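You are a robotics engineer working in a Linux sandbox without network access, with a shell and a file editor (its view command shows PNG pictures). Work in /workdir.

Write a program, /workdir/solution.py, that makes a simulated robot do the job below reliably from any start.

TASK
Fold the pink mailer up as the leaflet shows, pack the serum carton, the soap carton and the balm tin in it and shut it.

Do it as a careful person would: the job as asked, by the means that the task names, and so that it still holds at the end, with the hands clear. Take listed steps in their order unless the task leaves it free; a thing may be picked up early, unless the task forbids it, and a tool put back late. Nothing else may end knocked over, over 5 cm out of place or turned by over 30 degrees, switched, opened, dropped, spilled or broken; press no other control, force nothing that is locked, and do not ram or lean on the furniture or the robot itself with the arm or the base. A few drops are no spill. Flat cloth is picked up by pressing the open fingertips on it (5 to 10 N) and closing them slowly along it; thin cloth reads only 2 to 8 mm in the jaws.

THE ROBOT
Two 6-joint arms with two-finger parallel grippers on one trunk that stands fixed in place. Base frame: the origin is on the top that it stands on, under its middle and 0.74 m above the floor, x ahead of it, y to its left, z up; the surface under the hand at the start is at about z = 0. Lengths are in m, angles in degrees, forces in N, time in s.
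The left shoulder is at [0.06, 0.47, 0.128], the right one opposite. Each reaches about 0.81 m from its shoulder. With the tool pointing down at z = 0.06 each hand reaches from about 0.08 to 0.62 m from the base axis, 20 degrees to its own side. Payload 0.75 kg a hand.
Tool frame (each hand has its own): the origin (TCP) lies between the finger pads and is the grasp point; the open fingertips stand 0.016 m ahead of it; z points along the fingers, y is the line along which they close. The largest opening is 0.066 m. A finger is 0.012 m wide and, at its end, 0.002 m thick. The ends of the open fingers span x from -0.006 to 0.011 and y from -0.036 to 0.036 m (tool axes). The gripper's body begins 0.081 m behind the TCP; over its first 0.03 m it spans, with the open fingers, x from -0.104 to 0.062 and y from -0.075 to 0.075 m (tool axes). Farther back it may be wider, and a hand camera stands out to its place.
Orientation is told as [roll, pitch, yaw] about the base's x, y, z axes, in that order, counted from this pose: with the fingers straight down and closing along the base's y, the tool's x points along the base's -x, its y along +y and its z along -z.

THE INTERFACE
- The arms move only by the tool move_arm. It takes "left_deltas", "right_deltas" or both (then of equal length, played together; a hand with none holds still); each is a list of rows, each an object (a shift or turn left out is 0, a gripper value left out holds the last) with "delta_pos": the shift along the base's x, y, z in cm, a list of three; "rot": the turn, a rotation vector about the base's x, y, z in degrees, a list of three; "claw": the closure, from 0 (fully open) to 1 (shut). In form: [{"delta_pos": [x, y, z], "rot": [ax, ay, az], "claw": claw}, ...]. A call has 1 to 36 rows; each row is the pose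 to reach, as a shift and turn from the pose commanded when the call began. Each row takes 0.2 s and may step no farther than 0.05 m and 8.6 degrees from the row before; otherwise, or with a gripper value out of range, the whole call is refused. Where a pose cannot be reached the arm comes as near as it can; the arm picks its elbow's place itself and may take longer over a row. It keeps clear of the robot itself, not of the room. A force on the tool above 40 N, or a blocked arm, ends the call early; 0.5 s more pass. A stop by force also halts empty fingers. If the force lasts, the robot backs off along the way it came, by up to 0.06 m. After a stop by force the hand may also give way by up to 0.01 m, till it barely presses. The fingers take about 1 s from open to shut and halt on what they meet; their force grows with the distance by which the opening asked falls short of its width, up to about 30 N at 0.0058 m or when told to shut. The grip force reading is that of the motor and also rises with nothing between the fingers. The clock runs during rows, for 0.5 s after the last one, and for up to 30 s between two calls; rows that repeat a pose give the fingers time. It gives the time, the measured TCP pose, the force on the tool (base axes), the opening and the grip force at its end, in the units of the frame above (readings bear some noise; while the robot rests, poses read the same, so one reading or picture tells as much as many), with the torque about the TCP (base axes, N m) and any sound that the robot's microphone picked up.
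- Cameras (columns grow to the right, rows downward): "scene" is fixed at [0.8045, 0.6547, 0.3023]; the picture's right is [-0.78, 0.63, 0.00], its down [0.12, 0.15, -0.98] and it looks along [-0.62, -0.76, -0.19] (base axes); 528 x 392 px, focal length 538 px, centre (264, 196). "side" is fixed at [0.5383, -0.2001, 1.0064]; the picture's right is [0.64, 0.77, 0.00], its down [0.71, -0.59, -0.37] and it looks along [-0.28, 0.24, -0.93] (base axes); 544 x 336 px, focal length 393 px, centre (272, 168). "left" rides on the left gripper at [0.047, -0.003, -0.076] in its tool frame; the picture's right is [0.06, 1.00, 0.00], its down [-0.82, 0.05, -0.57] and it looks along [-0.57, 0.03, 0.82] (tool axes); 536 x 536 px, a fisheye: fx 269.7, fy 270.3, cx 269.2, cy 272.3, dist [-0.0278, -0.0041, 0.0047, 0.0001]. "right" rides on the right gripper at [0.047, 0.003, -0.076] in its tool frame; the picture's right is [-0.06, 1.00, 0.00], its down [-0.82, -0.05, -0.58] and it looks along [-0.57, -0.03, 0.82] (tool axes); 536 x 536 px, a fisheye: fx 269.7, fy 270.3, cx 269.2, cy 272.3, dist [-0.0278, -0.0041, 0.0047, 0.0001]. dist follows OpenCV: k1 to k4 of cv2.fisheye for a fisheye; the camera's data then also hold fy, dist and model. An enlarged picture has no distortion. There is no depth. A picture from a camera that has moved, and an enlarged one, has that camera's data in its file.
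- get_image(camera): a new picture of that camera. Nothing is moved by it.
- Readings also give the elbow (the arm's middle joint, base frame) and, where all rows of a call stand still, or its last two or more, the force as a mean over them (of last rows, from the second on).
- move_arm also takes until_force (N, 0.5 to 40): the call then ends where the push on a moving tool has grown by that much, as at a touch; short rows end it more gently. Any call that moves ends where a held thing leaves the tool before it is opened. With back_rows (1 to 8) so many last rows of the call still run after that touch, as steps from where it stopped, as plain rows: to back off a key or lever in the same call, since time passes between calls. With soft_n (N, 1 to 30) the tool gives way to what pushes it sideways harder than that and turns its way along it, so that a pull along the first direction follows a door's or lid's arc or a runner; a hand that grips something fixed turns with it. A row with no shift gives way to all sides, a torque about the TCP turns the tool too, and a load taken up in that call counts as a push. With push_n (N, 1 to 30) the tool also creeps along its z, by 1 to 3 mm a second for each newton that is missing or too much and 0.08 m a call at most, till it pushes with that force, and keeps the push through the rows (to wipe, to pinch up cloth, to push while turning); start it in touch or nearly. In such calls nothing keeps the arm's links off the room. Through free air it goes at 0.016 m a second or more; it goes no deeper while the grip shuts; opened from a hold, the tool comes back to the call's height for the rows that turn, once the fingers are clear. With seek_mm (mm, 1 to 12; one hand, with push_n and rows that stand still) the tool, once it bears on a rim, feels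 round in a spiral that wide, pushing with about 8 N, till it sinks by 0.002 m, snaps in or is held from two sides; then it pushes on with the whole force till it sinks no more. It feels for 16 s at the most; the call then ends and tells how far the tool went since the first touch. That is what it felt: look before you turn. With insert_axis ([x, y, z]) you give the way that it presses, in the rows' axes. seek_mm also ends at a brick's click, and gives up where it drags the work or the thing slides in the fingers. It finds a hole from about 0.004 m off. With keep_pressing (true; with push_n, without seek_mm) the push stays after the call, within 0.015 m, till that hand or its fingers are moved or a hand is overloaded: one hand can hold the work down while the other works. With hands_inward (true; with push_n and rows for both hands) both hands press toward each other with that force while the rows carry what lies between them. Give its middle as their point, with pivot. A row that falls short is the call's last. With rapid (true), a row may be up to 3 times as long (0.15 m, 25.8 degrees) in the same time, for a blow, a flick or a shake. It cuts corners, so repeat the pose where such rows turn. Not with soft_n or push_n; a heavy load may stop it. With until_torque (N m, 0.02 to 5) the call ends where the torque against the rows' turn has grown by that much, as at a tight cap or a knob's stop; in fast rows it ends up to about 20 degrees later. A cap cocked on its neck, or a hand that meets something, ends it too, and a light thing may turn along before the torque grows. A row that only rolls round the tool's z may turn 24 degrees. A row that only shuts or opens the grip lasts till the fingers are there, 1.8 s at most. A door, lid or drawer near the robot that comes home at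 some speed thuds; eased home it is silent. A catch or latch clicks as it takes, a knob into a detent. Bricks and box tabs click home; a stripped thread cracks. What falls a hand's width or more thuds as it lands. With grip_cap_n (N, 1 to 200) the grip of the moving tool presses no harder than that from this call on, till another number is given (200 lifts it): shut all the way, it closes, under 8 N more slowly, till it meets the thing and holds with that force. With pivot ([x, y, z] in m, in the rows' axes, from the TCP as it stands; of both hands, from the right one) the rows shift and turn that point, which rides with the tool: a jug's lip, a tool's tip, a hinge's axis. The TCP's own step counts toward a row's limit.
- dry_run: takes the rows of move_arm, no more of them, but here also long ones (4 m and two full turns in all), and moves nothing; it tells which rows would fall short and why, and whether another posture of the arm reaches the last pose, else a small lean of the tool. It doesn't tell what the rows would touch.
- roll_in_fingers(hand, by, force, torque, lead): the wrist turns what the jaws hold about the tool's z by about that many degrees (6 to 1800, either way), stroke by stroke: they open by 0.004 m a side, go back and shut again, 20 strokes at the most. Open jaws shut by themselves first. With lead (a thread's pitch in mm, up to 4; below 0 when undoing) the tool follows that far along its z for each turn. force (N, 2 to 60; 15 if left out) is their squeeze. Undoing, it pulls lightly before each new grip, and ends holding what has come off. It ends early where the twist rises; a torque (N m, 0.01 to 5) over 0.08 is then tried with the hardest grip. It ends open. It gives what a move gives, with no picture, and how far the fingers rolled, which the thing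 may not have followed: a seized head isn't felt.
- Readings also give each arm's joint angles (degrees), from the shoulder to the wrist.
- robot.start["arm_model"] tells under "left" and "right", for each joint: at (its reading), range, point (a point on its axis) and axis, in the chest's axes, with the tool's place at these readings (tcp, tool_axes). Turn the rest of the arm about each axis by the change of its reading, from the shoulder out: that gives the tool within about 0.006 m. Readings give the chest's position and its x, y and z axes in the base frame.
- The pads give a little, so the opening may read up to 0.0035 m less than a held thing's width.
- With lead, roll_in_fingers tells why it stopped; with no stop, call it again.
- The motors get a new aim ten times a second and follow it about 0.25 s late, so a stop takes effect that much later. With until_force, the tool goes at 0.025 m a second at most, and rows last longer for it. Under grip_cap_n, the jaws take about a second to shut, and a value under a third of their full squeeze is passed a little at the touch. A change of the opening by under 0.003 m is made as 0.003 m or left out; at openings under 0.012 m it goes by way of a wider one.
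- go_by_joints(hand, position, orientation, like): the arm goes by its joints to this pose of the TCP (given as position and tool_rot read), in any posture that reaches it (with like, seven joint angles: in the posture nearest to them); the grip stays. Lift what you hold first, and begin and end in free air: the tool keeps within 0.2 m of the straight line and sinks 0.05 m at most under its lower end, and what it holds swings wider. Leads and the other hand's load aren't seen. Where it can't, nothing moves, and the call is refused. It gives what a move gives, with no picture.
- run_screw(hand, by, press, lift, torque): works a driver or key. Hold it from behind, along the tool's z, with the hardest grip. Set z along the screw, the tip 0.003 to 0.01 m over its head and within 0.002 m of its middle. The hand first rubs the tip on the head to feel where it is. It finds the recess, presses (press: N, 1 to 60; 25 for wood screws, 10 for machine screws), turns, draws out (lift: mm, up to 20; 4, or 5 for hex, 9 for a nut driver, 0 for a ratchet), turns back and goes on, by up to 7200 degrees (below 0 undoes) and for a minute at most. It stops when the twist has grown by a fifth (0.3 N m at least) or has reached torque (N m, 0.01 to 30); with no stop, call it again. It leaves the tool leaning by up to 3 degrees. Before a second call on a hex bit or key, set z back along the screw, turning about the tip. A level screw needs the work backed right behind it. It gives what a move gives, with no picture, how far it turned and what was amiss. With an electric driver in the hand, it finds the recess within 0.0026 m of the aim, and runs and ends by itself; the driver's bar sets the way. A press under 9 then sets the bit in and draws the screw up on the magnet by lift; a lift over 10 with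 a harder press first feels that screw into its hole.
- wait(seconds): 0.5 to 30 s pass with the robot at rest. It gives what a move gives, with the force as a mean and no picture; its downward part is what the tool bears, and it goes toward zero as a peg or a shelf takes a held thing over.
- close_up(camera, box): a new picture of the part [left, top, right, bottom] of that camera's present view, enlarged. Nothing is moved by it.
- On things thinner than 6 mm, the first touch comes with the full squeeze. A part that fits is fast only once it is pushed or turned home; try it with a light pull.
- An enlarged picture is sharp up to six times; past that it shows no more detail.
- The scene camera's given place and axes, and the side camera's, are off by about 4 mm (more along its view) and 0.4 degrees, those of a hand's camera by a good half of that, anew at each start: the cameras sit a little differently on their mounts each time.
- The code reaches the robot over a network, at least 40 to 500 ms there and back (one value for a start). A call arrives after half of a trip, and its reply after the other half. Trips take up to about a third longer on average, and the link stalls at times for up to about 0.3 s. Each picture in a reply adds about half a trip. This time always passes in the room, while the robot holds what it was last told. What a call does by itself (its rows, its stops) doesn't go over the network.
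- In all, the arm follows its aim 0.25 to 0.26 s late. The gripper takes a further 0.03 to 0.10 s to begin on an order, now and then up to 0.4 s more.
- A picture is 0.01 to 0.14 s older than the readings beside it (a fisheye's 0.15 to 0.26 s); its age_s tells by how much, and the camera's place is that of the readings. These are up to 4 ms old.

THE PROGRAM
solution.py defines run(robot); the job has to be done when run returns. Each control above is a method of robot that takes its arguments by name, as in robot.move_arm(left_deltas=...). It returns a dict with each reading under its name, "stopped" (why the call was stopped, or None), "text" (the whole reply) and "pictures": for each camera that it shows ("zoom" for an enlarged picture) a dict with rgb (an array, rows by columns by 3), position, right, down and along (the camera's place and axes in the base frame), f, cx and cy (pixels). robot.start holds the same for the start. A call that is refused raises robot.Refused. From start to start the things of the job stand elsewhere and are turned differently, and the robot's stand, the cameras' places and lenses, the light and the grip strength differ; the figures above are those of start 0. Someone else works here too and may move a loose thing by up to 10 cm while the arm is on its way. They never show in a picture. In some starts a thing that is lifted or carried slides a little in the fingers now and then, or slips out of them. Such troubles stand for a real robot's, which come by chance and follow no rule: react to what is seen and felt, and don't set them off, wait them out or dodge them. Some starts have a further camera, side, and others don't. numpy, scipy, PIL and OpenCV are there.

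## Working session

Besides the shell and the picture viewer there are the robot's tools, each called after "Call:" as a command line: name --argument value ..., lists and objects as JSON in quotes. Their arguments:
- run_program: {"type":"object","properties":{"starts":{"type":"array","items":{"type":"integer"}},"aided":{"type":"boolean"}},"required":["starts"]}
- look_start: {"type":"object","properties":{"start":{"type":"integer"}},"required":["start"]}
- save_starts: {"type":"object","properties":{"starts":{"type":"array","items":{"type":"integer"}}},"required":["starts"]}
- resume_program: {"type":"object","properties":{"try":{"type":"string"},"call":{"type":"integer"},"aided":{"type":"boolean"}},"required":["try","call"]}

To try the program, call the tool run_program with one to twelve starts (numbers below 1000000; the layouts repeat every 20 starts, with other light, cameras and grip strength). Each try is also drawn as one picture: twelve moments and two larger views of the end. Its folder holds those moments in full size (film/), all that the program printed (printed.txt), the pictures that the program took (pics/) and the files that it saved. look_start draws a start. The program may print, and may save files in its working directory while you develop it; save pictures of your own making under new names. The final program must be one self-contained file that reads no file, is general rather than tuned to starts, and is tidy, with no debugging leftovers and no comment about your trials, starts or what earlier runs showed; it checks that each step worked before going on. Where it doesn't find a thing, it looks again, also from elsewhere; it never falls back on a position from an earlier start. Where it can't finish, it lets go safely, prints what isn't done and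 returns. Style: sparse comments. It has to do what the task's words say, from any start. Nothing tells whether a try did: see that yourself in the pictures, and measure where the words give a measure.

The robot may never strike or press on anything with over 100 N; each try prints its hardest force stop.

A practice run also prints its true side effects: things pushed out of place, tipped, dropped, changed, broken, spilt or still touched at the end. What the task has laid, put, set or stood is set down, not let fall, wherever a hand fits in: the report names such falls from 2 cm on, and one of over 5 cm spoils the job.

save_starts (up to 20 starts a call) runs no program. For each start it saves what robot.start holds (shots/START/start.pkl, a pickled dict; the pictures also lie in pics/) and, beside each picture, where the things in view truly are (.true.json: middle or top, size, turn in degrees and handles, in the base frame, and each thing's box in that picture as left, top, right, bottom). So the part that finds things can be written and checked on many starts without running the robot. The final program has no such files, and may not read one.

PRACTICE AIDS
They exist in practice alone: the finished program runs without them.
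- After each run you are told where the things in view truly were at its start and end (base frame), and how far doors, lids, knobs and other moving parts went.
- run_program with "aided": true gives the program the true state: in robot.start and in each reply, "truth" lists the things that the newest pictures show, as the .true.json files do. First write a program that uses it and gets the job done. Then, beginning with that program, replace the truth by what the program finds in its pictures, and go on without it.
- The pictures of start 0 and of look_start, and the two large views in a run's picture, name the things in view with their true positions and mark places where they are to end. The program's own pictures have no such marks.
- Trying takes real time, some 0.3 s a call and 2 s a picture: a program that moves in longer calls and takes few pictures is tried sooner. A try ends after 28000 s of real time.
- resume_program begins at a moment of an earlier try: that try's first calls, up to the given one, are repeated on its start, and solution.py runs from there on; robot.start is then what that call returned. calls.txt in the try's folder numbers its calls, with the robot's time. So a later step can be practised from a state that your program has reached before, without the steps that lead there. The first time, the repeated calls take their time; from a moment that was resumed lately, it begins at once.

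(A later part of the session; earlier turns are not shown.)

```bash
cd /workdir/dev; cat base.py kin.py rig.py
```

```text
import pickle, re, time
from typing import NamedTuple
import cv2
import numpy as np
from scipy import ndimage as ndi
from scipy.optimize import least_squares
from scipy.spatial.transform import Rotation

HANDS = ('left', 'right')
SIDE = {'left': 1, 'right': -1}
DOWN = np.diag([-1., 1., -1.])
UP = np.array([0., 0., 1.])


def vec(*a): return np.array(a, float)
def unit(v): return v / np.linalg.norm(v)
def sin(a): return np.sin(np.radians(a))
def cos(a): return np.cos(np.radians(a))
def atan(y, x): return np.degrees(np.arctan2(y, x))
def wrap(a): return (a + 180) % 360 - 180
def rv(v): return cv2.Rodrigues(np.radians(np.array(v, float)))[0]
def vr(R): return np.degrees(Rotation.from_matrix(R).as_rotvec())
def Rx(a): return np.array([[1, 0, 0], [0, cos(a), -sin(a)], [0, sin(a), cos(a)]])
def Ry(a): return np.array([[cos(a), 0, sin(a)], [0, 1, 0], [-sin(a), 0, cos(a)]])
def Rz(a): return np.array([[cos(a), -sin(a), 0], [sin(a), cos(a), 0], [0, 0, 1]])
def rpy(a): return Rz(a[2]) @ Ry(a[1]) @ Rx(a[0]) @ DOWN


def ori(heading, lean, spin=0):
    """Fingers leaning from straight down toward heading; with no spin they close level."""
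    return Rz(heading) @ Ry(-lean) @ Rz(spin) @ DOWN


# ---------------------------------------------------------------- arms (lengths in mm)

ELBOW = vec(59.55, 0, 300)
FORE, HAND = 300., 199.8
TIP = vec(3.5, 0, 16)   # between the fingertips, in the tool's frame
OPEN = 66.


class Stuck(Exception):
    pass


class Pose(NamedTuple):
    """A hand's state: the point between its fingertips, its axes, its opening and the force it bears on the work with."""
    at: np.ndarray
    axes: np.ndarray
    width: float = OPEN
    push: np.ndarray = np.zeros(3)

    @property
    def tool(self): return self.at - self.axes @ TIP, self.axes
    def but(self, **changes): return self._replace(**changes)
    def moved(self, by): return Pose(self.at + by, self.axes, self.width)
    def within(self, p, R): return Pose(p + R @ self.at, R @ self.axes, self.width, R @ self.push)

    def toward(self, to, t):
        return Pose(self.at + t * (to.at - self.at), rv(t * vr(to.axes @ self.axes.T)) @ self.axes,
                    self.width + t * (to.width - self.width), self.push + t * (to.push - self.push))


def divided(paths, now, step, turn):
    """Cuts the hands' paths into equally many short steps."""
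    poses = {h: [] for h in paths}
    for i in range(max(map(len, paths.values()))):
        to = {h: path[min(i, len(path) - 1)] for h, path in paths.items()}
        n = max(max(np.linalg.norm(to[h].at - now[h].at) / step, np.linalg.norm(vr(to[h].axes @ now[h].axes.T)) / turn)
                for h in paths)
        n = max(1, int(np.ceil(n - 1e-6)))
        for h in paths:
            poses[h] += [now[h].toward(to[h], k / n) for k in range(1, n + 1)]
        now = to
    return poses


def shoulder(h): return vec(60, 470 * SIDE[h], 128)


def chain(h, q):
    m, p = -SIDE[h], shoulder(h)
    R = Rz(m * q[0])
    axes = [m * UP, R[:, 1], R[:, 1]]
    R = R @ Ry(q[1])
    elbow = p + R @ ELBOW
    R = R @ Ry(q[2])
    wrist = elbow + R[:, 2] * FORE
    axes.append(m * R[:, 2])
    R = R @ Rz(m * q[3])
    axes.append(R[:, 1])
    R = R @ Ry(q[4]) @ Rz(m * q[5])
    axes.append(m * R[:, 2])
    return wrist + R[:, 2] * HAND, R, np.array([p, p, elbow, elbow, wrist, wrist]), np.array(axes)


def fk(h, q): return chain(h, q)[:2]


def ik(h, p, R):
    m, upper, bend = -SIDE[h], np.linalg.norm(ELBOW), atan(ELBOW[0], ELBOW[2])
    w = p - R[:, 2] * HAND - shoulder(h)
    a, r = atan(w[1], w[0]), np.hypot(w[0], w[1])
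    e = np.degrees(np.arccos(np.clip((w @ w - upper ** 2 - FORE ** 2) / (2 * upper * FORE), -1, 1)))
    s = atan(r, w[2]) - atan(FORE * sin(e), upper + FORE * cos(e))
    W = (Rz(a) @ Ry(s + e)).T @ R
    return vec(m * a, s - bend, e + bend, m * atan(W[1, 2], W[0, 2]),
               atan(np.hypot(W[0, 2], W[1, 2]), W[2, 2]), m * atan(W[2, 1], -W[2, 0]))


def margin(h, pose):
    """Degrees left before the pose runs into a joint limit, a stretched arm or a straight wrist."""
    q = ik(h, *pose.tool)
    return min(q[2] - 22, 170 - q[2], 66 - q[1], q[1] + 100, 122 - q[4], q[4] - 12, 168 - abs(q[5]), 150 - abs(q[3]))


def reachable(h, pose):
    """The pose itself or, high enough up, the nearest one within the arm's stretch."""
    for pull in range(0, 41 if pose.at[2] > 75 else 1, 4):
        near = pose.but(at=pose.at + pull * unit((shoulder(h) - pose.at) * [1, 1, 0]))
        if margin(h, near) > -3:
            return near
    raise Stuck('the %s hand cannot reach %s' % (h, pose.at.round()))


def droop(h, q, push=np.zeros(3)):
    """Each joint's sag under the arm's weight and its push, and half the width of its friction band."""
    p, R, P, A = chain(h, q)
    masses = [((P[1] + P[2]) / 2, .8, 2), ((P[2] + P[4]) / 2, .75, 3), (P[4] + R @ [-20, 0, 100], .8, 6)]
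    load = vec(*[sum(np.cross(c - P[j], -.0098 * m * UP) @ A[j] for c, m, n in masses if j < n) for j in range(6)])
    pushed = (np.cross(p + R @ TIP - P, push / 1000) * A).sum(1)
    return (load * [.25, .155, .195, .55, .4, .5] - pushed * [.8, .3, .35, .9, .45, 3],
            vec(.26, .2, .55, .2, .12, .35) + abs(load) * [0, .07, 0, .2, .4, 0])


class Arm:
    def __init__(self, name):
        self.name = name
        self.offset = np.zeros(6)   # true joint angles less their readings
        self.mount = np.zeros(6)    # the hand camera's shift and turn on its mount
        self.way = np.zeros(6)      # which way each joint last moved, -1 to 1
        self.trim = np.zeros(6)
        self.low = 0.               # how much lower than reckoned its fingertips are
        self.sent = self.aim = None
        self.lost = False           # after a stop, the commanded pose is known only roughly


class Rig:
    """Moves both fingertip points to true poses, making up for joint offsets, sag and friction."""

    def __init__(self, robot):
        self.robot, self.reply = robot, robot.start
        self.arms = {h: Arm(h) for h in HANDS}
        self.sliding, self.heard = True, 0
        self.fixed = {name: self.camera(picture, name) for name, picture in robot.start.get('pictures', {}).items() if name not in HANDS}
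        for h in HANDS:
            self.resync(h)

    def call(self, name, **args):
        reply = getattr(self.robot, name)(**args)
        if 'left_position' in reply:
            self.reply = reply
        self.heard += reply['text'].count('click')
        return reply

    def read(self, h):
        return 1000 * vec(*self.reply[h + '_position']), rpy(self.reply[h + '_tool_rot'])

    def joints(self, h): return ik(h, *self.read(h))
    def width(self, h): return 1000 * self.reply[h + '_grip_width']
    def force(self, h): return vec(*self.reply[h + '_wrist_force'])

    def pose(self, h):
        p, R = fk(h, self.joints(h) + self.arms[h].offset)
        return Pose(p + R @ TIP - self.arms[h].low * UP, R, self.width(h))

    def wanted(self, h, to): return ik(h, *to.moved(self.arms[h].low * UP).tool) - self.arms[h].offset

    def resync(self, h):
        arm = self.arms[h]
        width = arm.aim.width if arm.aim else OPEN
        arm.sent, arm.aim, arm.trim = Pose(*self.read(h), width), self.pose(h).but(width=width), np.zeros(6)

    def jump(self, h, to):
        """Goes through free air by the joints, which also makes the commanded pose known."""
        arm = self.arms[h]
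        at, turn = fk(h, self.wanted(h, to))
        angles = Rotation.from_matrix(turn @ DOWN).as_euler('xyz', degrees=True)
        self.call('go_by_joints', hand=h, position=(at / 1000).tolist(), orientation=angles.tolist())
        arm.sent, arm.aim = Pose(at, turn, arm.aim.width), Pose(to.at, to.axes, arm.aim.width)
        arm.trim, arm.lost = np.zeros(6), False

    def send(self, rows, **options):
        """Plays the commanded poses; goes on where card merely slipped from between the fingers."""
        while rows:
            rows = divided(rows, {h: self.arms[h].sent for h in rows}, 48, 8.4)
            deltas, done = {}, min(36, *map(len, rows.values()))
            for h, poses in rows.items():
                p0, R0 = self.arms[h].sent[:2]
                deltas[h + '_deltas'] = [{'delta_pos': ((to.at - p0) / 10).tolist(), 'rot': vr(to.axes @ R0.T).tolist(),
                                          'claw': float(np.clip(1 - to.width / OPEN, 0, 1))} for to in poses[:done]]
                self.arms[h].sent = poses[done - 1]
            reply = self.call('move_arm', **deltas, **options)
            if reply['stopped'] or re.search('measured one|out of reach', reply['text']):
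                for arm in self.arms.values():
                    arm.lost = True
                slipped = re.search(r'row (\d+) .*left the tool', reply['stopped'] or '')
                if not (slipped and self.sliding):
                    for h in HANDS:
                        self.resync(h)
                    raise Stuck(reply['stopped'] or 'a hand fell short of its aim')
                count, done = max(map(len, rows.values())), max(min(int(slipped[1]), done) - 1, 0)
                for h, arm in self.arms.items():
                    rows.setdefault(h, [arm.sent] * count)
                    arm.sent = Pose(*self.read(h), rows[h][done].width)
            rows = {h: poses[done:] for h, poses in rows.items() if poses[done:]}

    def go(self, step=25., turn=6., hold=0, lead=.9, **paths):
        """The hands pass the poses of their paths together; lead is the share of the joints' friction made up for."""
        rows, steps = {}, divided(paths, {h: self.arms[h].aim for h in paths}, step, turn)
        for h, poses in {h: [reachable(h, to) for to in poses] for h, poses in steps.items()}.items():
            arm, last, rows[h] = self.arms[h], self.joints(h), []
            still = all(np.allclose(to.at, arm.aim.at) and np.allclose(to.axes, arm.aim.axes) for to in poses)
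            for to in poses:
                q = self.wanted(h, to)
                if not still:
                    arm.way, last = np.clip(arm.way + (q - last) / .12, -1, 1), q
                rows[h].append(self.command(h, to, lead))
            rows[h] += rows[h][-1:] * hold
            arm.aim = poses[-1]
        self.send(rows)

    def command(self, h, to, lead=.9):
        arm, q = self.arms[h], self.wanted(h, to)
        sag, band = droop(h, q, to.push)
        return Pose(*fk(h, q - sag + arm.way * band * lead + arm.trim), to.width)

    def travel(self, step=35., hold=0, **paths):
        """Like go, but the hands turn the way round that their joints allow."""
        for h in paths:
            if self.arms[h].lost:
                self.jump(h, reachable(h, self.pose(h).moved(10 * UP)))
        fine, now = {h: [] for h in paths}, {h: self.arms[h].aim for h in paths}
        for i in range(max(map(len, paths.values()))):
            to = {h: path[min(i, len(path) - 1)] for h, path in paths.items()}
            ends = {h: [ik(h, *pose.tool) for pose in (now[h], to[h])] for h in paths}
            n = max(max(np.linalg.norm(to[h].at - now[h].at) / step, abs(b - a).max() / 7) for h, (a, b) in ends.items())
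            for h, (a, b) in ends.items():
                for t in np.linspace(0, 1, int(n) + 2)[1:]:
                    pose = now[h].toward(to[h], t)
                    fine[h].append(pose.but(axes=fk(h, a + t * (b - a))[1]) if abs(a - b)[[3, 5]].max() > 60 else pose)
            now = to
        for h in paths:
            self.arms[h].trim = np.zeros(6)
        self.go(step=45, turn=8, hold=hold, **fine)

    def miss(self, h): return self.pose(h).at - self.arms[h].aim.at

    def settle(self, *hands, tolerance=.8, tries=3):
        """Works the last few millimetres off in free air."""
        for _ in range(tries):
            rows = {}
            for h in hands:
                arm = self.arms[h]
                if np.linalg.norm(self.miss(h)) > tolerance:
                    error = self.wanted(h, arm.aim) - self.joints(h)
                    error[abs(error) < [.04, .04, .05, .15, .1, .5]] = 0
                    onward = error * arm.way > .8 * abs(error)
                    arm.trim = np.clip(arm.trim + error * np.where(onward, 1, .4), -1, 1)
                    arm.way = np.where(error != 0, np.sign(error), arm.way)
                    rows[h] = [self.command(h, arm.aim)]
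            if rows:
                self.send(rows)

    def camera(self, picture, name):
        """The picture with its camera's place in mm, corrected for a hand's calibration."""
        view = dict(picture, position=1000 * picture['position'], axes=np.c_[picture['right'], picture['down'], picture['along']])
        view['axes'] = Rotation.from_matrix(view['axes']).as_matrix()
        view['name'] = name
        if name in HANDS:
            p, R = self.read(name)
            view['joints'] = self.joints(name)
            view['seat'] = R.T @ (view['position'] - p), R.T @ view['axes']
            view['position'], view['axes'] = seated(view, self.arms[name].offset, self.arms[name].mount)
        return view

    def look(self, name):
        return self.camera(self.call('get_image', camera=name)['pictures'][name], name)

    def zoom(self, name, centre, half):
        """An enlarged picture by a fixed camera of what lies this far round a point."""
        view = self.fixed[name]
        size = vec(*view['rgb'].shape[1::-1])
        reach = size * np.clip(half * view['f'] / ((centre - view['position']) @ view['axes'][:, 2]) / size[1], 1 / 12, 1 / 2)
        middle = np.clip(project(view, centre), reach, size - reach)
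        reply = self.call('close_up', camera=name, box=[*map(float, middle - reach), *map(float, middle + reach)])
        return self.camera(reply['pictures']['zoom'], name)


def seated(view, offset, mount):
    p, R = fk(view['name'], view['joints'] + offset)
    return p + R @ (view['seat'][0] + mount[:3]), R @ rv(mount[3:]) @ view['seat'][1]
```

```bash
cd /workdir/dev; cat model.py vision.py track.py
```

```text
# ---------------------------------------------------------------- the mailer
# Its frame: the middle of its floor, u toward the front wall, v to the left of that, z up.

CARD = 3.


def both_sides(points): return vec(*points, *[(u, -v) for u, v in points[::-1]])


def blank():
    """Panels by name: (parent, hinge point, hinge axis, outline on the flat blank)."""
    ear = vec((62.3, 94.5), (62.3, 146.3), (66.3, 150.3), (102.4, 150.3), (115.6, 125.8), (118.2, 94.5))
    wing = vec((-122.8, 87.8), (-123.6, 94.6), (-126.4, 102.6), (-133.2, 112.6), (-142, 120.6), (-154, 128.6),
               (-171.6, 138.8), (-209.6, 138.8), (-227.2, 87.8))
    inner = both_sides([(165.5, 56.4), (225.2, 53.6), (225.2, 42.4), (228, 40.6), (228, 21.8), (225.2, 20)])[:, ::-1]
    panels = {
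        'floor': (None, None, None, both_sides([(59, 98), (-59, 98)])),
        'front': ('floor', (59, 0), (0, -1), both_sides([(109.6, 2), (114.5, 9), (120.3, 10.7), (120.3, 95), (59, 95)])),
        'back': ('floor', (-59, 0), (0, 1), both_sides([(-59, 95), (-119.7, 95)])),
        'lid': ('back', (-119.7, 0), (0, 1), both_sides([(-119.7, 87.8), (-234, 87.8)])),
        'tuck': ('lid', (-234, 0), (0, 1),
                 both_sides([(-234, 82.4), (-269, 82.4), (-277, 81), (-283.3, 76.5), (-287.7, 70), (-289.2, 62)]))}
    for s in (1, -1):
        panels['front ear', s] = 'front', (0, 94.5 * s), (s, 0), ear * [1, s]
        panels['back ear', s] = 'back', (0, 94.5 * s), (s, 0), ear * [-1, s]
        panels['outer', s] = 'floor', (0, 98 * s), (s, 0), both_sides([(98 * s, 60.4), (159.5 * s, 60.4)])[:, ::-1]
        panels['top', s] = ('outer', s), (0, 159.5 * s), (s, 0), both_sides([(159.5 * s, 56.6), (165.5 * s, 56.4)])[:, ::-1]
        panels['inner', s] = ('top', s), (0, 165.5 * s), (s, 0), inner * [1, s]
        panels['wing', s] = 'lid', (0, 87.8 * s), (s, 0), wing * [1, s]
    return panels


PANELS = blank()
SLOTS = [vec((18.4, 89.7), (43.6, 89.7), (43.6, 94.5), (18.4, 94.5)) * [a, b] for a in (1, -1) for b in (1, -1)]


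def placed(place):
    """The mailer's frame from (x, y, heading)."""
    return vec(place[0], place[1], 0), Rz(place[2])


def frames(angles, floor=(np.zeros(3), np.eye(3))):
    out = {'floor': floor}
    for name, (parent, point, axis, _) in PANELS.items():
        if parent:
            (p, R), hinge, turn = out[parent], vec(*point, CARD / 2), rv(vec(*axis, 0) * angles.get(name, 0.))
            out[name] = p + R @ (hinge - turn @ hinge), R @ turn
    return out


# ---------------------------------------------------------------- seeing

def project(view, points):
    x, y, z = np.moveaxis((points - view['position']) @ view['axes'], -1, 0)
    if view.get('model') == 'fisheye':
        r = np.hypot(x, y) + 1e-9
        t = np.arctan2(r, z)
        s = t * np.polyval([*view['dist'][::-1], 1], t * t) / r
    else:
        s = 1 / np.maximum(z, 1.)
    return np.stack([view['cx'] + view['f'] * x * s, view['cy'] + view.get('fy', view['f']) * y * s], -1)


def rays(view, pixels):
    x, y = (pixels[..., 0] - view['cx']) / view['f'], (pixels[..., 1] - view['cy']) / view.get('fy', view['f'])
    z = np.ones_like(x)
    if view.get('model') == 'fisheye':
        t = r = np.hypot(x, y) + 1e-9
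        for _ in range(5):
            t = r / np.polyval([*view['dist'][::-1], 1], t * t)
        x, y, z = x / r * np.sin(t), y / r * np.sin(t), np.cos(t)
    d = np.stack([x, y, z], -1) @ view['axes'].T
    return d / np.linalg.norm(d, axis=-1, keepdims=True)


def sample(image, pixels, outside=np.nan):
    return ndi.map_coordinates(image, [pixels[..., 1] - .5, pixels[..., 0] - .5], order=1, cval=outside)


def shifted(view, change):
    return dict(view, position=view['position'] + change[:3], axes=rv(change[3:6]) @ view['axes'])


def develop(view):
    """Adds maps of pinkness (0 on grey, 1 on the mailer) and of brightness (1 on the table)."""
    if 'pink' not in view:
        rgb = cv2.GaussianBlur(view['rgb'].astype(np.float32), (0, 0), .7) + 6
        red, blue, light = np.log(rgb[..., 0] / rgb[..., 1]), np.log(rgb[..., 2] / rgb[..., 1]), rgb.mean(2)
        lit = light > .6 * np.percentile(light, 85)
        grey = lit & (red < np.percentile(red[lit], 5) + .2)
        red, blue = red - np.median(red[grey]), blue - np.median(blue[grey])
        view['pink'] = np.clip((red + 2 * np.minimum(blue, 0) + 3 * np.minimum(red - blue, 0)) / .4, 0, 1.3)
        view['light'] = light / np.percentile(light[lit], 60)
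    return view


def flat_blank(scale):
    mask = np.zeros((int(640 * scale),) * 2, np.float32)
    for *_, outline in PANELS.values():
        cv2.fillPoly(mask, [np.round(((outline[:, ::-1] + 320) * scale - .5) * 16).astype(np.int32)], 1, shift=4)
    return mask


def rim_points():
    mask, points, normals = flat_blank(2), [], []
    def solid(p): return mask[int((p[0] + 320) * 2), int((p[1] + 320) * 2)] > 0
    for *_, outline in PANELS.values():
        for a, b in zip(outline, np.roll(outline, -1, 0)):
            along = unit(b - a)
            for s in np.arange(3, np.linalg.norm(b - a) - 2, 5):
                for n in (along[::-1] * [1, -1], along[::-1] * [-1, 1]):
                    p = a + s * along
                    if solid(p - 1.5 * n) and not solid(p + 1.5 * n) and not solid(p + 7 * n):
                        points.append((*p, CARD))
                        normals.append((*n, 0))
    return vec(*points), vec(*normals)


RIM, RIM_NORMALS = rim_points()


def spot_blank(views):
    """Slides the blank's shape over the table as the views show it; gives its place and how much of it is seen."""
    cell = 5
    x, y = np.meshgrid(np.arange(-250, 800, cell), np.arange(-700, 700, cell), indexing='ij')
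    table = np.stack([x + cell / 2, y + cell / 2, 0 * x + CARD], -1)
    votes = np.zeros(x.shape, np.float32)
    for view in map(develop, views):
        at = project(view, table)
        pink, light = sample(view['pink'], at, 0), sample(view['light'], at, 0)
        votes += np.where(light < .35, 0, np.where(pink > .5, 1, np.where(light > .6, -1, 0))) * (x > -30)
    shape, best = flat_blank(1 / cell), (-np.inf, None)
    shape -= .5 * (cv2.dilate(shape, np.ones((9, 9))) - shape)
    for heading in range(-180, 180, 3):
        turned = cv2.warpAffine(shape, cv2.getRotationMatrix2D((63.5, 63.5), heading, 1), shape.shape)
        score = cv2.matchTemplate(votes, turned, cv2.TM_CCORR)
        i, j = np.unravel_index(score.argmax(), score.shape)
        if score[i, j] > best[0]:
            best = score[i, j], vec(x[i, j] + 320, y[i, j] + 320, heading)
    return best[1], best[0] / shape.clip(0).sum()


def fit_view(view, place, reach=(26, 18, 12, 7, 4, 3)):
    """Finds where the camera stands relative to the flat blank, from the blank's rim."""
    develop(view)
    p, R = placed(place)
    points, outward = p + RIM @ R.T, RIM_NORMALS @ R.T
    change, rows = np.zeros(6), np.arange(len(points))
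    for wide in reach:
        now = shifted(view, change)
        at = project(now, points)
        normal = (project(now, points + np.cross(outward, UP)) - at)[:, ::-1] * [1, -1]
        normal *= np.sign(((project(now, points + outward) - at) * normal).sum(1, keepdims=True))
        normal /= np.linalg.norm(normal, axis=1, keepdims=True) + 1e-9
        steps = np.arange(-wide - 3, wide + 3.01, .5)
        line = at[:, None] + normal[:, None] * steps[:, None]
        pink, light = sample(view['pink'], line), sample(view['light'], line, 0)
        drop = np.nan_to_num((pink * light.clip(0, .5) * 2)[:, :-4] - (pink * light.clip(0, .5) * 2)[:, 4:])
        k = drop[:, 4:-4].argmax(1) + 4
        a, b, c = drop[rows, k - 1], drop[rows, k], drop[rows, k + 1]
        good = (b > .22) & (light[rows, k + 8] > .55 * light[rows, k - 4]) & (light[rows, k - 4] > .3)
        if good.sum() < 30:
            return None
        target = at + normal * (steps[k + 2] + np.clip(.25 * (a - c) / np.minimum(a - 2 * b + c, -1e-6), -.5, .5))[:, None]
        fit = least_squares(lambda x: np.r_[((project(shifted(view, x), points[good]) - target[good]) * normal[good]).sum(1),
                                            x[:3] / 60, x[3:] / 10], change, loss='cauchy', f_scale=wide / 6)
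        change = fit.x
    close = abs(fit.fun[:-6]) < .8
    if close.sum() < 45 or close.mean() < .6:
        return None
    found = shifted(view, change)
    spread = np.linalg.inv(fit.jac.T @ fit.jac) * .7 ** 2 + np.diag([.4] * 3 + [.08] * 3) ** 2
    return dict(view=view, position=R.T @ (found['position'] - p), axes=R.T @ found['axes'],
                weight=np.linalg.inv(np.linalg.cholesky(spread)), count=close.sum())


def solve_offsets(sights, place):
    """The mailer's place, and each arm's joint offsets and camera seat, that best explain the sights."""
    prior = np.tile([2, 1.5, 2, 4, 3, 2] + [2] * 3 + [.25] * 3, 2)

    def errors(x):
        (p, R), out = placed(x[:3]), [x[3:] / prior]
        for sight in sights:
            view = sight['view']
            if view['name'] in HANDS:
                own = x[3:].reshape(2, 12)[HANDS.index(view['name'])]
                at, axes = seated(view, own[:6], own[6:])
                out.append(sight['weight'] @ np.r_[p + R @ sight['position'] - at, vr(R @ sight['axes'] @ axes.T)])
            else:
                out.append(np.r_[(p + R @ sight['position'] - view['position']) / 5, vr(R @ sight['axes'] @ view['axes'].T) / .4])
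        return np.concatenate(out)
    fit = least_squares(errors, np.r_[place, np.zeros(24)], loss='soft_l1', f_scale=2)
    return fit.x[:3], fit.x[3:].reshape(2, 12), np.sqrt(np.mean(fit.fun ** 2))




NAMES = list(PANELS)
HINGES = {name: (vec(*point, CARD / 2), vec(*axis, 0)) for name, (parent, point, axis, _) in PANELS.items() if parent}


def panel_map():
    labels = np.full((1280, 1280), -1, np.int16)
    for k, (*_, outline) in enumerate(PANELS.values()):
        cv2.fillPoly(labels, [np.round(((outline[:, ::-1] + 320) * 2 - .5) * 16).astype(np.int32)], k, shift=4)
    return labels


LABELS = panel_map()


def panel_at(points):
    i = np.clip((points + 320) * 2, 0, 1279).astype(int)
    return LABELS[i[..., 0], i[..., 1]]


def edge_points():
    """Points along the panels' outlines: panel, panel across the crease (or -1), place and outward normal."""
    rows = []
    for k, (*_, outline) in enumerate(PANELS.values()):
        for a, b in zip(outline, np.roll(outline, -1, 0)):
            count, out = round(np.linalg.norm(b - a) / 6), unit(b - a)[::-1] * [1, -1]
            for t in (np.arange(count) + .5) / max(count, 1):
                p = a + t * (b - a)
                n = -out if panel_at(p + 1.2 * out) == k else out
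                rows.append((k, panel_at(p + .8 * n), *p, 0, *n, 0))
    rows = vec(*rows)
    return rows[:, 0].astype(int), rows[:, 1].astype(int), rows[:, 2:5], rows[:, 5:]


EDGE_PANEL, EDGE_NEXT, EDGE_AT, EDGE_OUT = edge_points()


def carried(*names):
    """Which panels swing with these creases."""
    moved = set(names)
    for name, (parent, *_) in PANELS.items():
        if parent in moved:
            moved.add(name)
    return np.array([name in moved for name in NAMES])


class Shape:
    """The mailer at a place, with its creases at given angles."""

    def __init__(self, place, angles):
        self.place, self.angles = place, angles
        self.frames = frames(angles, placed(place))
        self.P, self.R = (np.array([self.frames[name][i] for name in NAMES]) for i in (0, 1))

    def nearest(self, eye, points):
        """How far along each sight line the first panel lies, with the given point at 1."""
        start, way = np.einsum('kji,kj->ki', self.R, eye - self.P)[:, None], (points - eye) @ self.R
        t = (CARD / 2 - start[..., 2]) / (way[..., 2] + 1e-9)
        hit = panel_at(start[..., :2] + t[..., None] * way[..., :2]) == np.arange(len(NAMES))[:, None]
        return np.where(hit & (t > 0), t, np.inf).min(0)

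    def edges(self, view, panels):
        """Those edges of the panels that the view should show."""
        eye, pick = view['position'], panels[EDGE_PANEL]
        k, beyond = EDGE_PANEL[pick], EDGE_NEXT[pick]
        R, face = self.R[k], self.R[k, :, 2]
        out = np.einsum('nij,nj->ni', R, EDGE_OUT[pick])
        points = self.P[k] + np.einsum('nij,nj->ni', R, EDGE_AT[pick] + CARD / 2 * UP)
        sight = (points - eye) / np.linalg.norm(points - eye, axis=1, keepdims=True)
        facing = -(face * sight).sum(1)
        bend = np.where(beyond < 0, 0, atan(-(self.R[beyond, :, 2] * out).sum(1), (self.R[beyond, :, 2] * face).sum(1)))
        points += np.sign(facing)[:, None] * CARD / 2 * (face - out * np.clip(bend / 90, -1, 1)[:, None])
        along = np.cross(face, out)
        aside = np.cross(along, sight)
        aside *= np.sign((aside * out).sum(1, keepdims=True)) / np.linalg.norm(aside, axis=1, keepdims=True)
        at = project(view, points)
        normal = (project(view, points + along) - at)[:, ::-1] * [1, -1]
        normal *= np.sign(((project(view, points + aside) - at) * normal).sum(1, keepdims=True))
        normal /= np.linalg.norm(normal, axis=1, keepdims=True) + 1e-9
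        seen = ((self.nearest(eye, points - 2 * aside) > 1 - 2 / np.linalg.norm(points - eye, axis=1)) & (abs(facing) > .08)
                & ((beyond < 0) | (abs(bend) > 30)) & (sample(view['light'], at - 3 * normal, 0) > .2))
        rim = np.isinf(self.nearest(eye, points + 5 * aside))
        return dict(panel=k[seen], points=points[seen], aside=aside[seen], at=at[seen], normal=normal[seen], rim=rim[seen])


def edge_strength(view, edges, reach):
    """Along each edge's normal, how much the picture looks like that edge; NaN where something dark hides it."""
    steps = np.arange(-reach - 2.5, reach + 2.51, .5)
    line = edges['at'][:, None] + edges['normal'][:, None] * steps[:, None]
    pink, light = sample(view['pink'], line).clip(0, 1), sample(view['light'], line)
    inside, outside = np.s_[:, 2:-8], np.s_[:, 8:-2]
    drop, shade = pink[inside] - pink[outside], abs(np.log(light[inside] / light[outside]))
    strength = np.where(edges['rim'][:, None], 1.6 * drop, np.maximum(2.2 * drop, 3 * shade + abs(drop)) * (pink[inside] > .5))
    dark = (light < .33) & (pink < .8) | (light < .16)
    return steps[5:-5], np.where(dark[:, :-10] | dark[:, 10:] & (light[:, 10:] < .28), np.nan, strength)


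def agreement(shape, views, panels):
    total = 0.
    for view in views:
        edges = shape.edges(view, panels)
        strength = edge_strength(view, edges, 1.5)[1]
        clear = ~np.isnan(strength).any(1)
        total += (strength[clear].max(1, initial=0).clip(0, 1) - np.where(edges['rim'], .5, .4)[clear]).sum()
    return total


def search_place(shape, views, panels, reach, turn, step):
    """The place nearby at which the most of the outline has pink inside it and none outside."""
    shifts = np.stack(np.meshgrid(*[np.arange(-reach, reach + 1, step)] * 2, [0]), -1).reshape(-1, 1, 3)
    turns, centre = np.arange(-turn, turn + .1, step / 2), placed(shape.place)[0]
    score = np.zeros((len(turns), len(shifts)))
    for view in views:
        edges = shape.edges(dict(view, light=np.ones_like(view['light'])), panels)
        votes = np.where(view['light'] < .3, 0, view['pink'].clip(.2, .7) * 4 - 1.8)
        for sign in (1, -1):
            points = (edges['points'] - sign * step * edges['aside'])[edges['rim']][::1 + step // 4] - centre
            for i, a in enumerate(turns):
                score[i] += sign * sample(votes, project(view, centre + shifts + points @ Rz(a).T), 0).sum(1)
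    i, j = np.unravel_index(score.argmax(), score.shape)
    return shape.place + [*shifts[j, 0, :2], turns[i]]


def refine(shape, views, panels, doubts, reach=(9, 6, 4, 3, 2)):
    """Draws the model's edges onto those in the views, whose cameras may be a little off; also tells how well they fit."""
    names, first = list(doubts), shape
    prior = np.r_[30, 30, 15, list(doubts.values()), np.concatenate([view['doubt'] for view in views])]
    x, n = np.zeros(len(prior)), 3 + len(names)
    for wide in reach:
        rows, gaps, noise, found = [], [], [], []
        for i, view in enumerate(views):
            view = shifted(view, x[n + 6 * i:])
            edges = shape.edges(view, panels)
            steps, strength = edge_strength(view, edges, wide)
            clear = ~np.isnan(strength[:, len(steps) // 2])
            strength = np.nan_to_num(strength)
            best = (strength.clip(0, 1.2) + .3 * strength - .25 * (steps / wide) ** 2).argmax(1)
            good = strength[np.arange(len(best)), best] > .4
            found.append((good & (abs(steps[best]) < 1.6))[clear & edges['rim']])
            points, panel = edges['points'][good], edges['panel'][good]
            pull = np.stack([((project(view, points + e) - edges['at'][good]) * edges['normal'][good]).sum(1) for e in np.eye(3)], 1)
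            J = np.zeros((len(points), len(x)))
            J[:, :2], J[:, 2] = pull[:, :2], np.radians(np.cross(points - shape.P[0], pull)[:, 2])
            for j, name in enumerate(names, 3):
                (p, R), (hinge, axis) = shape.frames[name], HINGES[name]
                J[:, j] = np.radians(np.cross(points - p - R @ hinge, pull) @ R @ axis) * carried(name)[panel]
            J[:, n + 6 * i:n + 6 * i + 6] = -np.c_[pull, np.radians(np.cross(points - view['position'], pull))]
            rows.append(J)
            gaps.append(steps[best][good])
            noise.append(np.where(edges['rim'], 2, 5)[good])
        J, gaps, noise, change = np.concatenate(rows), np.concatenate(gaps), np.concatenate(noise), 0 * x
        for scale in (wide, wide / 2, wide / 3, wide / 3):
            weighted = J.T / noise ** 2 / (1 + ((gaps - J @ change) / scale) ** 2)
            spread = np.linalg.inv(weighted @ J + np.diag(prior ** -2))
            change = spread @ (weighted @ gaps - x / prior ** 2)
        x += change
        shape = Shape(first.place + x[:3], {**first.angles, **{name: first.angles.get(name, 0) + a for name, a in zip(names, x[3:])}})
    shape.cameras, shape.spread = x[n:].reshape(-1, 6), np.sqrt(np.diag(spread))[:n]
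    shape.found, shape.rims = [int(f.sum()) for f in found], [len(f) for f in found]
    return shape
```

```bash
cd /workdir/dev; cat calib.py job.py
```

```text
PARK = {h: Pose(vec(300, 400 * SIDE[h], 200), ori(-60 * SIDE[h], 0)) for h in HANDS}


def survey_poses(h, place):
    """Tool poses that show the blank from many sides."""
    p, R = placed(place)
    home, poses = atan(*(p - shoulder(h))[1::-1]), []
    for heading, lean, spin, away, u, v in ((0, 10, 0, 200, -30, 0), (50, 35, -40, 170, -20, 20), (0, 35, 80, 150, -30, -30),
                                            (-50, 35, 40, 170, 0, 0), (0, 30, -80, 130, 0, 60), (0, 0, -130, 150, 0, 20),
                                            (0, 45, 0, 130, -20, 50), (0, 0, 60, 120, -10, 40)):
        turn = ori(home + heading * SIDE[h], lean, spin * SIDE[h])
        at = p + R @ [u, v * SIDE[h], 0] - turn @ [-.12 * away, 0, away]
        at[0] = max(at[0], 215)
        while margin(h, Pose(at, turn)) < 8 and np.linalg.norm((at - shoulder(h))[:2]) > 350:
            at[:2] += 10 * unit((shoulder(h) - at)[:2])
        if margin(h, Pose(at, turn)) > 0:
            poses.append(Pose(at, turn))
    return poses


def calibrate(rig):
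    for h in HANDS:
        rig.jump(h, PARK[h])
    scene = rig.look('scene')
    place, seen = spot_blank([scene])
    sights = []
    for h in ('right', 'left'):
        for pose in survey_poses(h, place):
            rig.travel(hold=3, **{h: [pose]})
            view = rig.look(h)
            known = any(s['view']['name'] == h for s in sights)
            sight = fit_view(view, place if known else spot_blank([view])[0])
            if sight:
                sights.append(sight)
                place, own, rms = solve_offsets(sights, place)
                for name, values in zip(HANDS, own):
                    rig.arms[name].offset, rig.arms[name].mount = values[:6], values[6:]
                    rig.arms[name].aim = rig.pose(name)
        rig.travel(**{h: [PARK[h]]})
    print('calibrated', len(sights), place.round(1), round(rms, 2))
    return place




# ---------------------------------------------------------------- handling

FOLD_PLACE, PACK_PLACE = vec(279, -128, 4), vec(236, -14, 0)
BOX = {'front': 90, 'back': 90, **{(name, s): 90 for name in ('front ear', 'back ear', 'outer', 'top', 'inner') for s in (1, -1)}}


def other(h): return HANDS[h == 'left']
def along(z, x): return np.c_[x, np.cross(z, x), z]
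def inward(h, lean, spin=90): return ori(-90 * SIDE[h], lean, spin * SIDE[h])


def by_lower_tip(point, axes, width=OPEN, push=np.zeros(3)):
    """The pose that brings the lower of the two fingertips to this point."""
    return Pose(point + axes[:, 1] * np.sign(axes[2, 1]) * width / 2, axes, width, push)


def on_panel(pose, panel, **angles):
    """Carries a pose on the flat blank along with a panel of the erected box."""
    return pose.within(*frames({**BOX, **angles})[panel])


class Hands:
    """Moves given in the mailer's frame."""

    def __init__(self, rig, place):
        self.rig, self.place, self.angles = rig, place, {}

    def world(self, paths): return {h: [to.within(*placed(self.place)) for to in path] for h, path in paths.items()}

    def local(self, pose):
        p, R = placed(self.place)
        return pose.within(-R.T @ p, R.T)

    def aim(self, h): return self.local(self.rig.arms[h].aim)
    def pose(self, h): return self.local(self.rig.pose(h))
    def go(self, step=25., turn=6., hold=0, lead=.9, **paths): self.rig.go(step, turn, hold, lead, **self.world(paths))
    def travel(self, hold=0, **paths): self.rig.travel(hold=hold, **self.world(paths))

    def rise(self, h, z):
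        now = self.aim(h)
        if now.at[2] < z - 1:
            self.go(**{h: [now.moved(4 * UP), now.moved(max(z - now.at[2], 4) * UP)]})

    def against(self, h, path, share=.7, **options):
        """Takes this hand along the path while the other, which holds the mailer, bears against its push."""
        holder = self.aim(other(h))
        bearing = [holder.but(push=holder.push * UP - share * to.push * [1, 1, 0]) for to in path]
        self.go(**options, **{h: path, other(h): bearing})

    def land(self, h, to, start=70):
        """Comes down on what lies at this pose, and learns the fingertips' height from the touch."""
        self.travel(**{h: [to.moved(start * UP)]})
        self.go(step=15, **{h: [to.moved(14 * UP), to.moved(7 * UP)]})
        self.rig.settle(h, tries=2)
        self.go(step=2.5, **{h: [to.moved(-UP), to.moved(-UP).but(push=-3 * UP)]})
        arm = self.rig.arms[h]
        arm.low = np.clip(arm.low + self.pose(h).at[2] - to.at[2], -6, 6)

    def pin(self, h, to, force, start):
        """Holds the mailer down with the fingertips."""
        self.land(h, to.moved((CARD + 5 * abs(to.axes[2, 0]) + 2 * abs(to.axes[2, 1])) * UP), start)
        arm = self.rig.arms[h]
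        arm.aim, arm.way, arm.trim = self.rig.pose(h).but(width=to.width), np.zeros(6), np.zeros(6)
        self.go(**{h: [self.aim(h).but(push=-force * UP)]})

    def drag(self, hands, to):
        """Slides the mailer, which these hands hold, to another place; it arrives as they ease off."""
        grips, paths = {h: self.aim(h) for h in hands}, {}
        for h, grip in grips.items():
            way = [grip.within(*placed(self.place + t * (to - self.place))) for t in (0, .02, .3, .6, .9, 1)]
            paths[h] = [b.but(push=grip.push + share * (1 - grip.push[2]) * unit(b.at - a.at + 1e-9))
                        for a, b, share in zip(way, way[1:], (.2, .35, .35, .35, .25))]
        self.rig.go(12, 3, **paths)
        self.place = to
        self.go(hold=1, **{h: [grip.but(push=share * grip.push) for share in (.6, .3, 0)] for h, grip in grips.items()})

    def lift(self, h, hinge, out, length, angle, force):
        """Raises a flat panel by the friction of one fingertip on its edge, till the crease takes a set."""
        axes = ori(atan(-out[1], -out[0]), 8, -90 if out[1] < 0 else 90)
        def at(a, r, force=0., width=42):
            way = out * cos(a) + UP * sin(a)
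            return by_lower_tip(hinge + r * way, axes, width, -force * way)
        beside = at(0, length + 3, width=54)
        self.land(h, beside, 80)
        self.go(step=1.4, **{h: [beside.moved(3 * UP), beside.moved(.2 * UP)]})
        self.go(hold=2, **{h: [self.aim(h).but(width=42)]})
        catch = [self.aim(h).but(push=-f * out - UP) for f in (force / 3, force * 2 / 3, force)]
        self.against(h, catch)
        self.against(h, [at(a, length - 3, force) for a in np.r_[2:angle + 1:4]], lead=0)
        self.against(h, [at(angle, length), at(angle - 4, length + 14)], step=6)

    def fold(self, h, hinge, out, length, axes, width, angle, force, wait=0):
        """Gets a fingertip under a raised panel and pushes it over."""
        def at(a, r, force=0.):
            normal = UP * cos(a) - out * sin(a)
            return by_lower_tip(hinge + r * (out * cos(a) + UP * sin(a)) + 1.5 * (UP - normal), axes, width, force * normal)
        self.travel(**{h: [at(45, length + 45)]})
        self.go(step=15, **{h: [at(8, length + 18)]})
        self.against(h, [at(a, length - 13, force * np.clip(a / 25 - 1, 0, 1)) for a in np.linspace(10, angle, 19)], step=8, hold=3)
        if wait:
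            self.rig.call('wait', seconds=wait)
        self.against(h, [at(a, length - 13) for a in np.linspace(angle, 75, 8)] + [at(70, length + 20)], step=10)

    # The ears

    def sweep_front_ear(self, h):
        """Pushes the ear round its upright hinge, low down, so that the wall stays where it is."""
        s = SIDE[h]
        def at(a, force=0.):
            way, normal = vec(-sin(a), s * cos(a), 0), vec(-cos(a), -s * sin(a), 0)
            axes = ori(-s * np.interp(a, [40, 120], [135, 90]), 38, 90 * s)
            return Pose(vec(60, 94.5 * s, 16) + 44 * way - 4 * normal, axes, 0, force * normal)
        self.travel(**{h: [at(-80).moved(70 * UP)]})
        self.go(step=12, **{h: [at(a, 2 * (a > -30)) for a in np.r_[-80:131:10]]})
        self.go(step=15, **{h: [at(a) for a in (110, 85, 60, 40)] + [at(40).moved(65 * UP)]})

    def crease_front_ear(self, h):
        """Brings the ear on round with one finger and pinches it against the wall."""
        s = SIDE[h]
        axes, hinge = inward(h, 10 if s < 0 else 18, 0), vec(60, 94.5 * s, 40)
        def at(a): return Pose(hinge + 40 * vec(-sin(a), s * cos(a), 0) + [OPEN / 2, 0, 0], axes)
        self.travel(**{h: [at(25).moved(45 * UP)]})
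        self.go(step=12, **{h: [at(a) for a in np.r_[25:131:15]]})
        self.go(step=5, hold=8, **{h: [Pose(hinge + [-2, -35 * s, 0], axes, 0)]})
        self.go(step=5, **{h: [at(135)]})
        self.go(step=12, **{h: [at(a) for a in (115, 95, 75)]})

    def on_back_ear(self, angle, width=0, press=0):
        up, out = vec(-cos(angle), 0, sin(angle)), vec(sin(angle), 0, cos(angle))
        axes = ori(180, np.interp(angle, [0, 20, 70, 93], [-64, -38, 6, 27]), 180)
        return Pose(vec(-59, -94.5, 1.5) + 9 * up + 44 * out, axes, width, -press * UP)

    def raise_back_wall(self, angle):
        """Swings the wall up by its ear, gripped so near the hinge that pressing down holds the mailer in place."""
        grip = self.on_back_ear(angle, 24)
        self.travel(right=[grip.moved(80 * UP), grip.moved(45 * UP)])
        self.go(step=12, right=[grip])
        self.rig.settle('right')
        self.go(hold=4, right=[grip.but(width=0)])
        self.go(step=4, turn=4, hold=2,
                right=[self.on_back_ear(a, 0, np.interp(a, [70, 93], [12, 14])) for a in np.linspace(angle, 93, 16)])
        # The ears now stand on the floor and the wall leans in, where it would jam the side wall.
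        height = self.pose('right').at[2] + 3.3
        for _ in range(6):
            short = height - self.pose('right').at[2]
            if short > .6:
                self.go(hold=1, right=[self.aim('right').moved(.8 * short * UP).but(push=self.aim('right').push)])

    def leave_back_ear(self):
        self.go(hold=2, right=[self.aim('right').but(push=0 * UP), self.aim('right').but(width=22, push=0 * UP)])
        self.go(right=[self.aim('right').moved(vec(15, 0, 75))])

    # The side walls

    def on_side(self, h, finger, outer, top, inner, r, lean, width, force):
        """The inward (finger = 1) or outward (-1) fingertip on the inner wall, r from its crease."""
        s = SIDE[h]
        def way(a): return vec(0, s * cos(a), sin(a))
        total = outer + top + inner
        tip = vec(8, 98 * s, 1.5) + 61.5 * way(outer) + 6 * way(outer + top) + r * way(total) + 1.5 * way(total - 90)
        return Pose(tip - finger * way(180 - lean) * width / 2, inward(h, lean), width, force * way(total + 90))

    def along_side(self, h, finger, *stages, hold=0):
        stages, path = vec(*stages), []
        for a, b in zip(stages, stages[1:]):
            n = int(max(abs(b - a)[:3].max() / 7, abs(b - a)[3] / 8, abs(b - a)[6] / 4, 1))
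            path += [self.on_side(h, finger, *(a + t * (b - a))) for t in np.linspace(0, 1, n + 1)[1:]]
        self.against(h, path, .8, step=12, hold=hold)

    def raise_side(self, h):
        """Gets a finger under the lifted inner wall and pushes it up until the outer wall stands."""
        start = 0, 0, 9, 66, 35, 40, 0
        self.travel(**{h: [self.on_side(h, -1, *start).moved(60 * UP)]})
        self.go(step=15, **{h: [self.on_side(h, -1, *start)]})
        self.along_side(h, -1, start, (0, 0, 11, 42, 35, 40, 0), (0, 10, 25, 42, 35, 40, 2.5), (90, 10, 25, 42, 35, 40, 2.5))
        self.along_side(h, -1, (90, 10, 25, 42, 35, 40, 0), (25, 5, 20, 42, 35, OPEN, 0))

    def crease_top(self, h):
        """Pushes so near the wall's two creases that the outer one has to give."""
        def at(outer, top, inner, force, lean=35): return outer, top, inner, 9, lean, OPEN, force
        self.go(step=10, **{h: [self.on_side(h, -1, *at(25, 5, 20, 0))]})
        self.rig.settle(h, tries=2)
        self.along_side(h, -1, at(25, 5, 20, 0), at(90, 5, 20, 3))
        self.along_side(h, -1, at(90, 5, 20, 3), at(90, 10, 25, 13), at(90, 50, 25, 14))
        self.along_side(h, -1, at(90, 50, 25, 14), at(90, 100, 25, 15, 20), hold=12)
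        self.along_side(h, -1, at(90, 100, 25, 15, 20), at(88, 60, 20, 2), at(32, 48, 15, 0))
        self.go(**{h: [self.aim(h).moved(vec(0, 25 * SIDE[h], 45)), self.aim(h).moved(vec(0, 60 * SIDE[h], 70))]})

    def astride(self, h, width, z, down=0., v=95):
        return Pose(vec(8, SIDE[h] * v, z), inward(h, 0), width, -down * UP)

    def roll_side(self, h):
        """One finger stands the outer wall up, the other rolls the inner wall down over the ears."""
        s = SIDE[h]
        def at(a, r=48, lean=48, width=50, force=3.):
            normal = vec(0, -s * sin(a), cos(a))
            tip = vec(8, s * (98 + r * cos(a)), 1.5 + r * sin(a)) - 1.5 * normal
            return by_lower_tip(tip, inward(h, lean), width, force * normal)
        def squeezing(width, z, down): return self.astride(h, width, z, down, 99.5 - max(width, 9) / 2)
        near = at(42, force=0).moved(vec(0, 55 * s, 0))
        self.travel(**{h: [near.moved(90 * UP), near]})
        self.go(step=10, **{h: [at(42, force=1)]})
        self.go(step=8, **{h: [at(a) for a in range(48, 91, 6)]})
        self.go(step=6, **{h: [at(90, 38, 35, 58, 2)]})
        self.along_side(h, 1, (90, 72, 20, 40, 35, 58, 3), (90, 92, 25, 40, 14, 48, 4), (90, 95, 40, 40, 0, 38, 4))
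        self.go(step=4, hold=2, **{h: [squeezing(38, 15, 3)]})
        self.go(hold=3, **{h: [squeezing(w, 13, 5) for w in (34, 30, 26, 22, 18, 14, 10, 5, 0)]})

    def leave_side(self, h):
        """Eases the pinch so that the tabs drop into their slots."""
        self.go(hold=4, **{h: [self.astride(h, 12, 13, 4)]})
        self.go(hold=1, **{h: [self.astride(h, 24, 13)]})
        self.go(**{h: [self.astride(h, 24, 85)]})

    def seat_side(self, h):
        """Presses on the inner edge of the wall's top, which drives the tabs home."""
        def at(z, force=0.): return Pose(vec(14, 91 * SIDE[h], z), Ry(12) @ inward(h, 0, 180), 0, -force * UP)
        self.travel(**{h: [at(90)]})
        self.go(step=5, **{h: [at(72)]})
        self.rig.settle(h)
        self.go(step=3, hold=2, **{h: [at(65, f) for f in (0, 5, 10, 15, 20)]})
        self.go(**{h: [at(66), at(90)]})

    def take_side(self, h):
        self.travel(**{h: [self.astride(h, 26, 85)]})
        self.go(step=12, **{h: [self.astride(h, 26, 30)]})
        self.rig.settle(h)
        self.go(hold=4, **{h: [self.astride(h, 0, 30)]})
        self.go(**{h: [self.astride(h, 0, 30, 6)]})

    def let_side_go(self, h):
        self.go(hold=3, **{h: [self.aim(h).but(push=0 * UP), self.aim(h).but(width=24, push=0 * UP)]})
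        self.rise(h, 90)

    # The lid

    def on_tuck(self, h, angle, width=0, down=0., back=0.):
        s = SIDE[h]
        axes = along(vec(cos(35), -s * sin(35), 0), vec(sin(35), s * cos(35), 0))
        return on_panel(Pose(vec(-250, 10 * s, 1.5) - back * axes[:, 2], axes, width), 'tuck', tuck=angle).but(push=-down * UP)

    def take_tuck(self, h, angle):
        self.travel(**{h: [self.on_tuck(h, angle, 40, back=130), self.on_tuck(h, angle, 40, back=70)]})
        self.go(step=15, **{h: [self.on_tuck(h, angle, 40)]})
        self.rig.settle(h)
        self.go(hold=5, **{h: [self.on_tuck(h, angle)]})

    def crease_tuck(self, h):
        self.go(hold=2, **{h: [self.on_tuck(h, a, 0, 8) for a in range(0, 106, 5)]})
        self.go(**{h: [self.on_tuck(h, a, 0, 8) for a in range(100, 54, -5)]})

    def leave_tuck(self, h, angle):
        self.go(hold=2, **{h: [self.on_tuck(h, angle), self.on_tuck(h, angle, 24)]})
        self.go(**{h: [self.on_tuck(h, angle, 24, back=110)]})

    def on_wing(self, h, angle, force=0.):
        s, width = SIDE[h], 12 + 40 * max(sin(angle), 0)
        at = vec(40 * sin(angle) - 59.5 - width / 2, s * (89 + 40 * cos(angle)), 119)
        return Pose(at, ori(-87 * s, 68), width, force * vec(max(cos(angle), 0), -s * sin(angle), 0))

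    def pinch_wing(self, h):
        """Brings the wing round with one finger and pinches it against the lid."""
        start = self.on_wing(h, -45)
        self.travel(**{h: [start.moved(vec(30, 95 * SIDE[h], 50)), start.moved(vec(0, 45 * SIDE[h], 5)), start]})
        self.rig.settle(h, tries=2)
        self.against(h, [self.on_wing(h, a, np.interp(a, [-10, 15], [0, 2.5])) for a in range(-41, 156, 7)], step=8)
        self.against(h, [self.on_wing(h, 180).moved(vec(8, 0, 0)).but(width=0)], hold=5)

    def leave_wing(self, h):
        path = [self.on_wing(h, a) for a in range(165, 74, -10)]
        self.go(step=8, **{h: path + [path[-1].moved(vec(0, 60 * SIDE[h], 25))]})

    def shut_lid(self):
        """One finger bends the tuck under and the other brings the lid down, with the left hand behind the box."""
        def spot(panel, u, tuck, lid, force, off=0.):
            return on_panel(Pose(vec(u, 15, -off), DOWN, 0, force * UP), panel, tuck=tuck, lid=lid)

        def held(tip, finger, slope, width, push):
            return Pose(tip - finger * width / 2 * vec(cos(slope), 0, -sin(slope)), Ry(slope) @ ori(90, 15), width, push)

        def bending(tuck, off=0.):
            front = spot('tuck', -263, tuck, 0, np.interp(tuck, [55, 105], [0, 5]), off)
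            return held(front.at, 1, np.interp(tuck, [60, 107], [-5, -22]), np.interp(tuck, [60, 107], [46, 35]), front.push)

        def corner(lid):
            front = spot('tuck', -263, 107, lid, 5)
            rear = spot('lid', np.interp(lid, [0, 50], [-216, -203]), 107, lid, min(lid / 10, 3))
            way = front.at - rear.at
            return held(front.at, 1, atan(-way[2], way[0]), np.linalg.norm(way), front.push + rear.push)

        def pressing(lid, slope, width, force, off=0.):
            rear = spot('lid', -203, 90, lid, force, off)
            return held(rear.at, -1, slope, width, rear.push)

        def both(path, hold=0):
            self.go(step=6, hold=hold, right=path, left=[stop.but(push=vec(max(.2 * to.push[2] - to.push[0], 0), 0, 0)) for to in path])

        stop = Pose(vec(-63, 32, 45), ori(-47 - np.clip(self.place[2], -8, 8), 72), 0)
        self.travel(left=[stop.moved(vec(-30, 160, 80)), stop.moved(vec(-20, 40, 15)), stop.moved(vec(-6, 0, 0))],
                    right=[bending(40, 25).moved(vec(0, -150, 40)), bending(40, 25), bending(40, 4)])
        self.rig.settle(*HANDS)
        both([bending(t) for t in range(44, 108, 7)])
        both([corner(a) for a in range(2, 69, 3)])
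        both([pressing(68, 24, 48, 4), pressing(69, 20, OPEN, 4)], 1)
        both([pressing(a, np.interp(a, [70, 85], [18, 0]), OPEN, 5) for a in range(71, 91, 2)] + [pressing(90, 0, OPEN, 9)], 10)
        both([pressing(90, 0, OPEN, 0), pressing(90, 0, OPEN, 0, 20)])
        self.go(left=[stop.moved(vec(-20, 40, 10)), stop.moved(vec(-45, 140, 60))])
```

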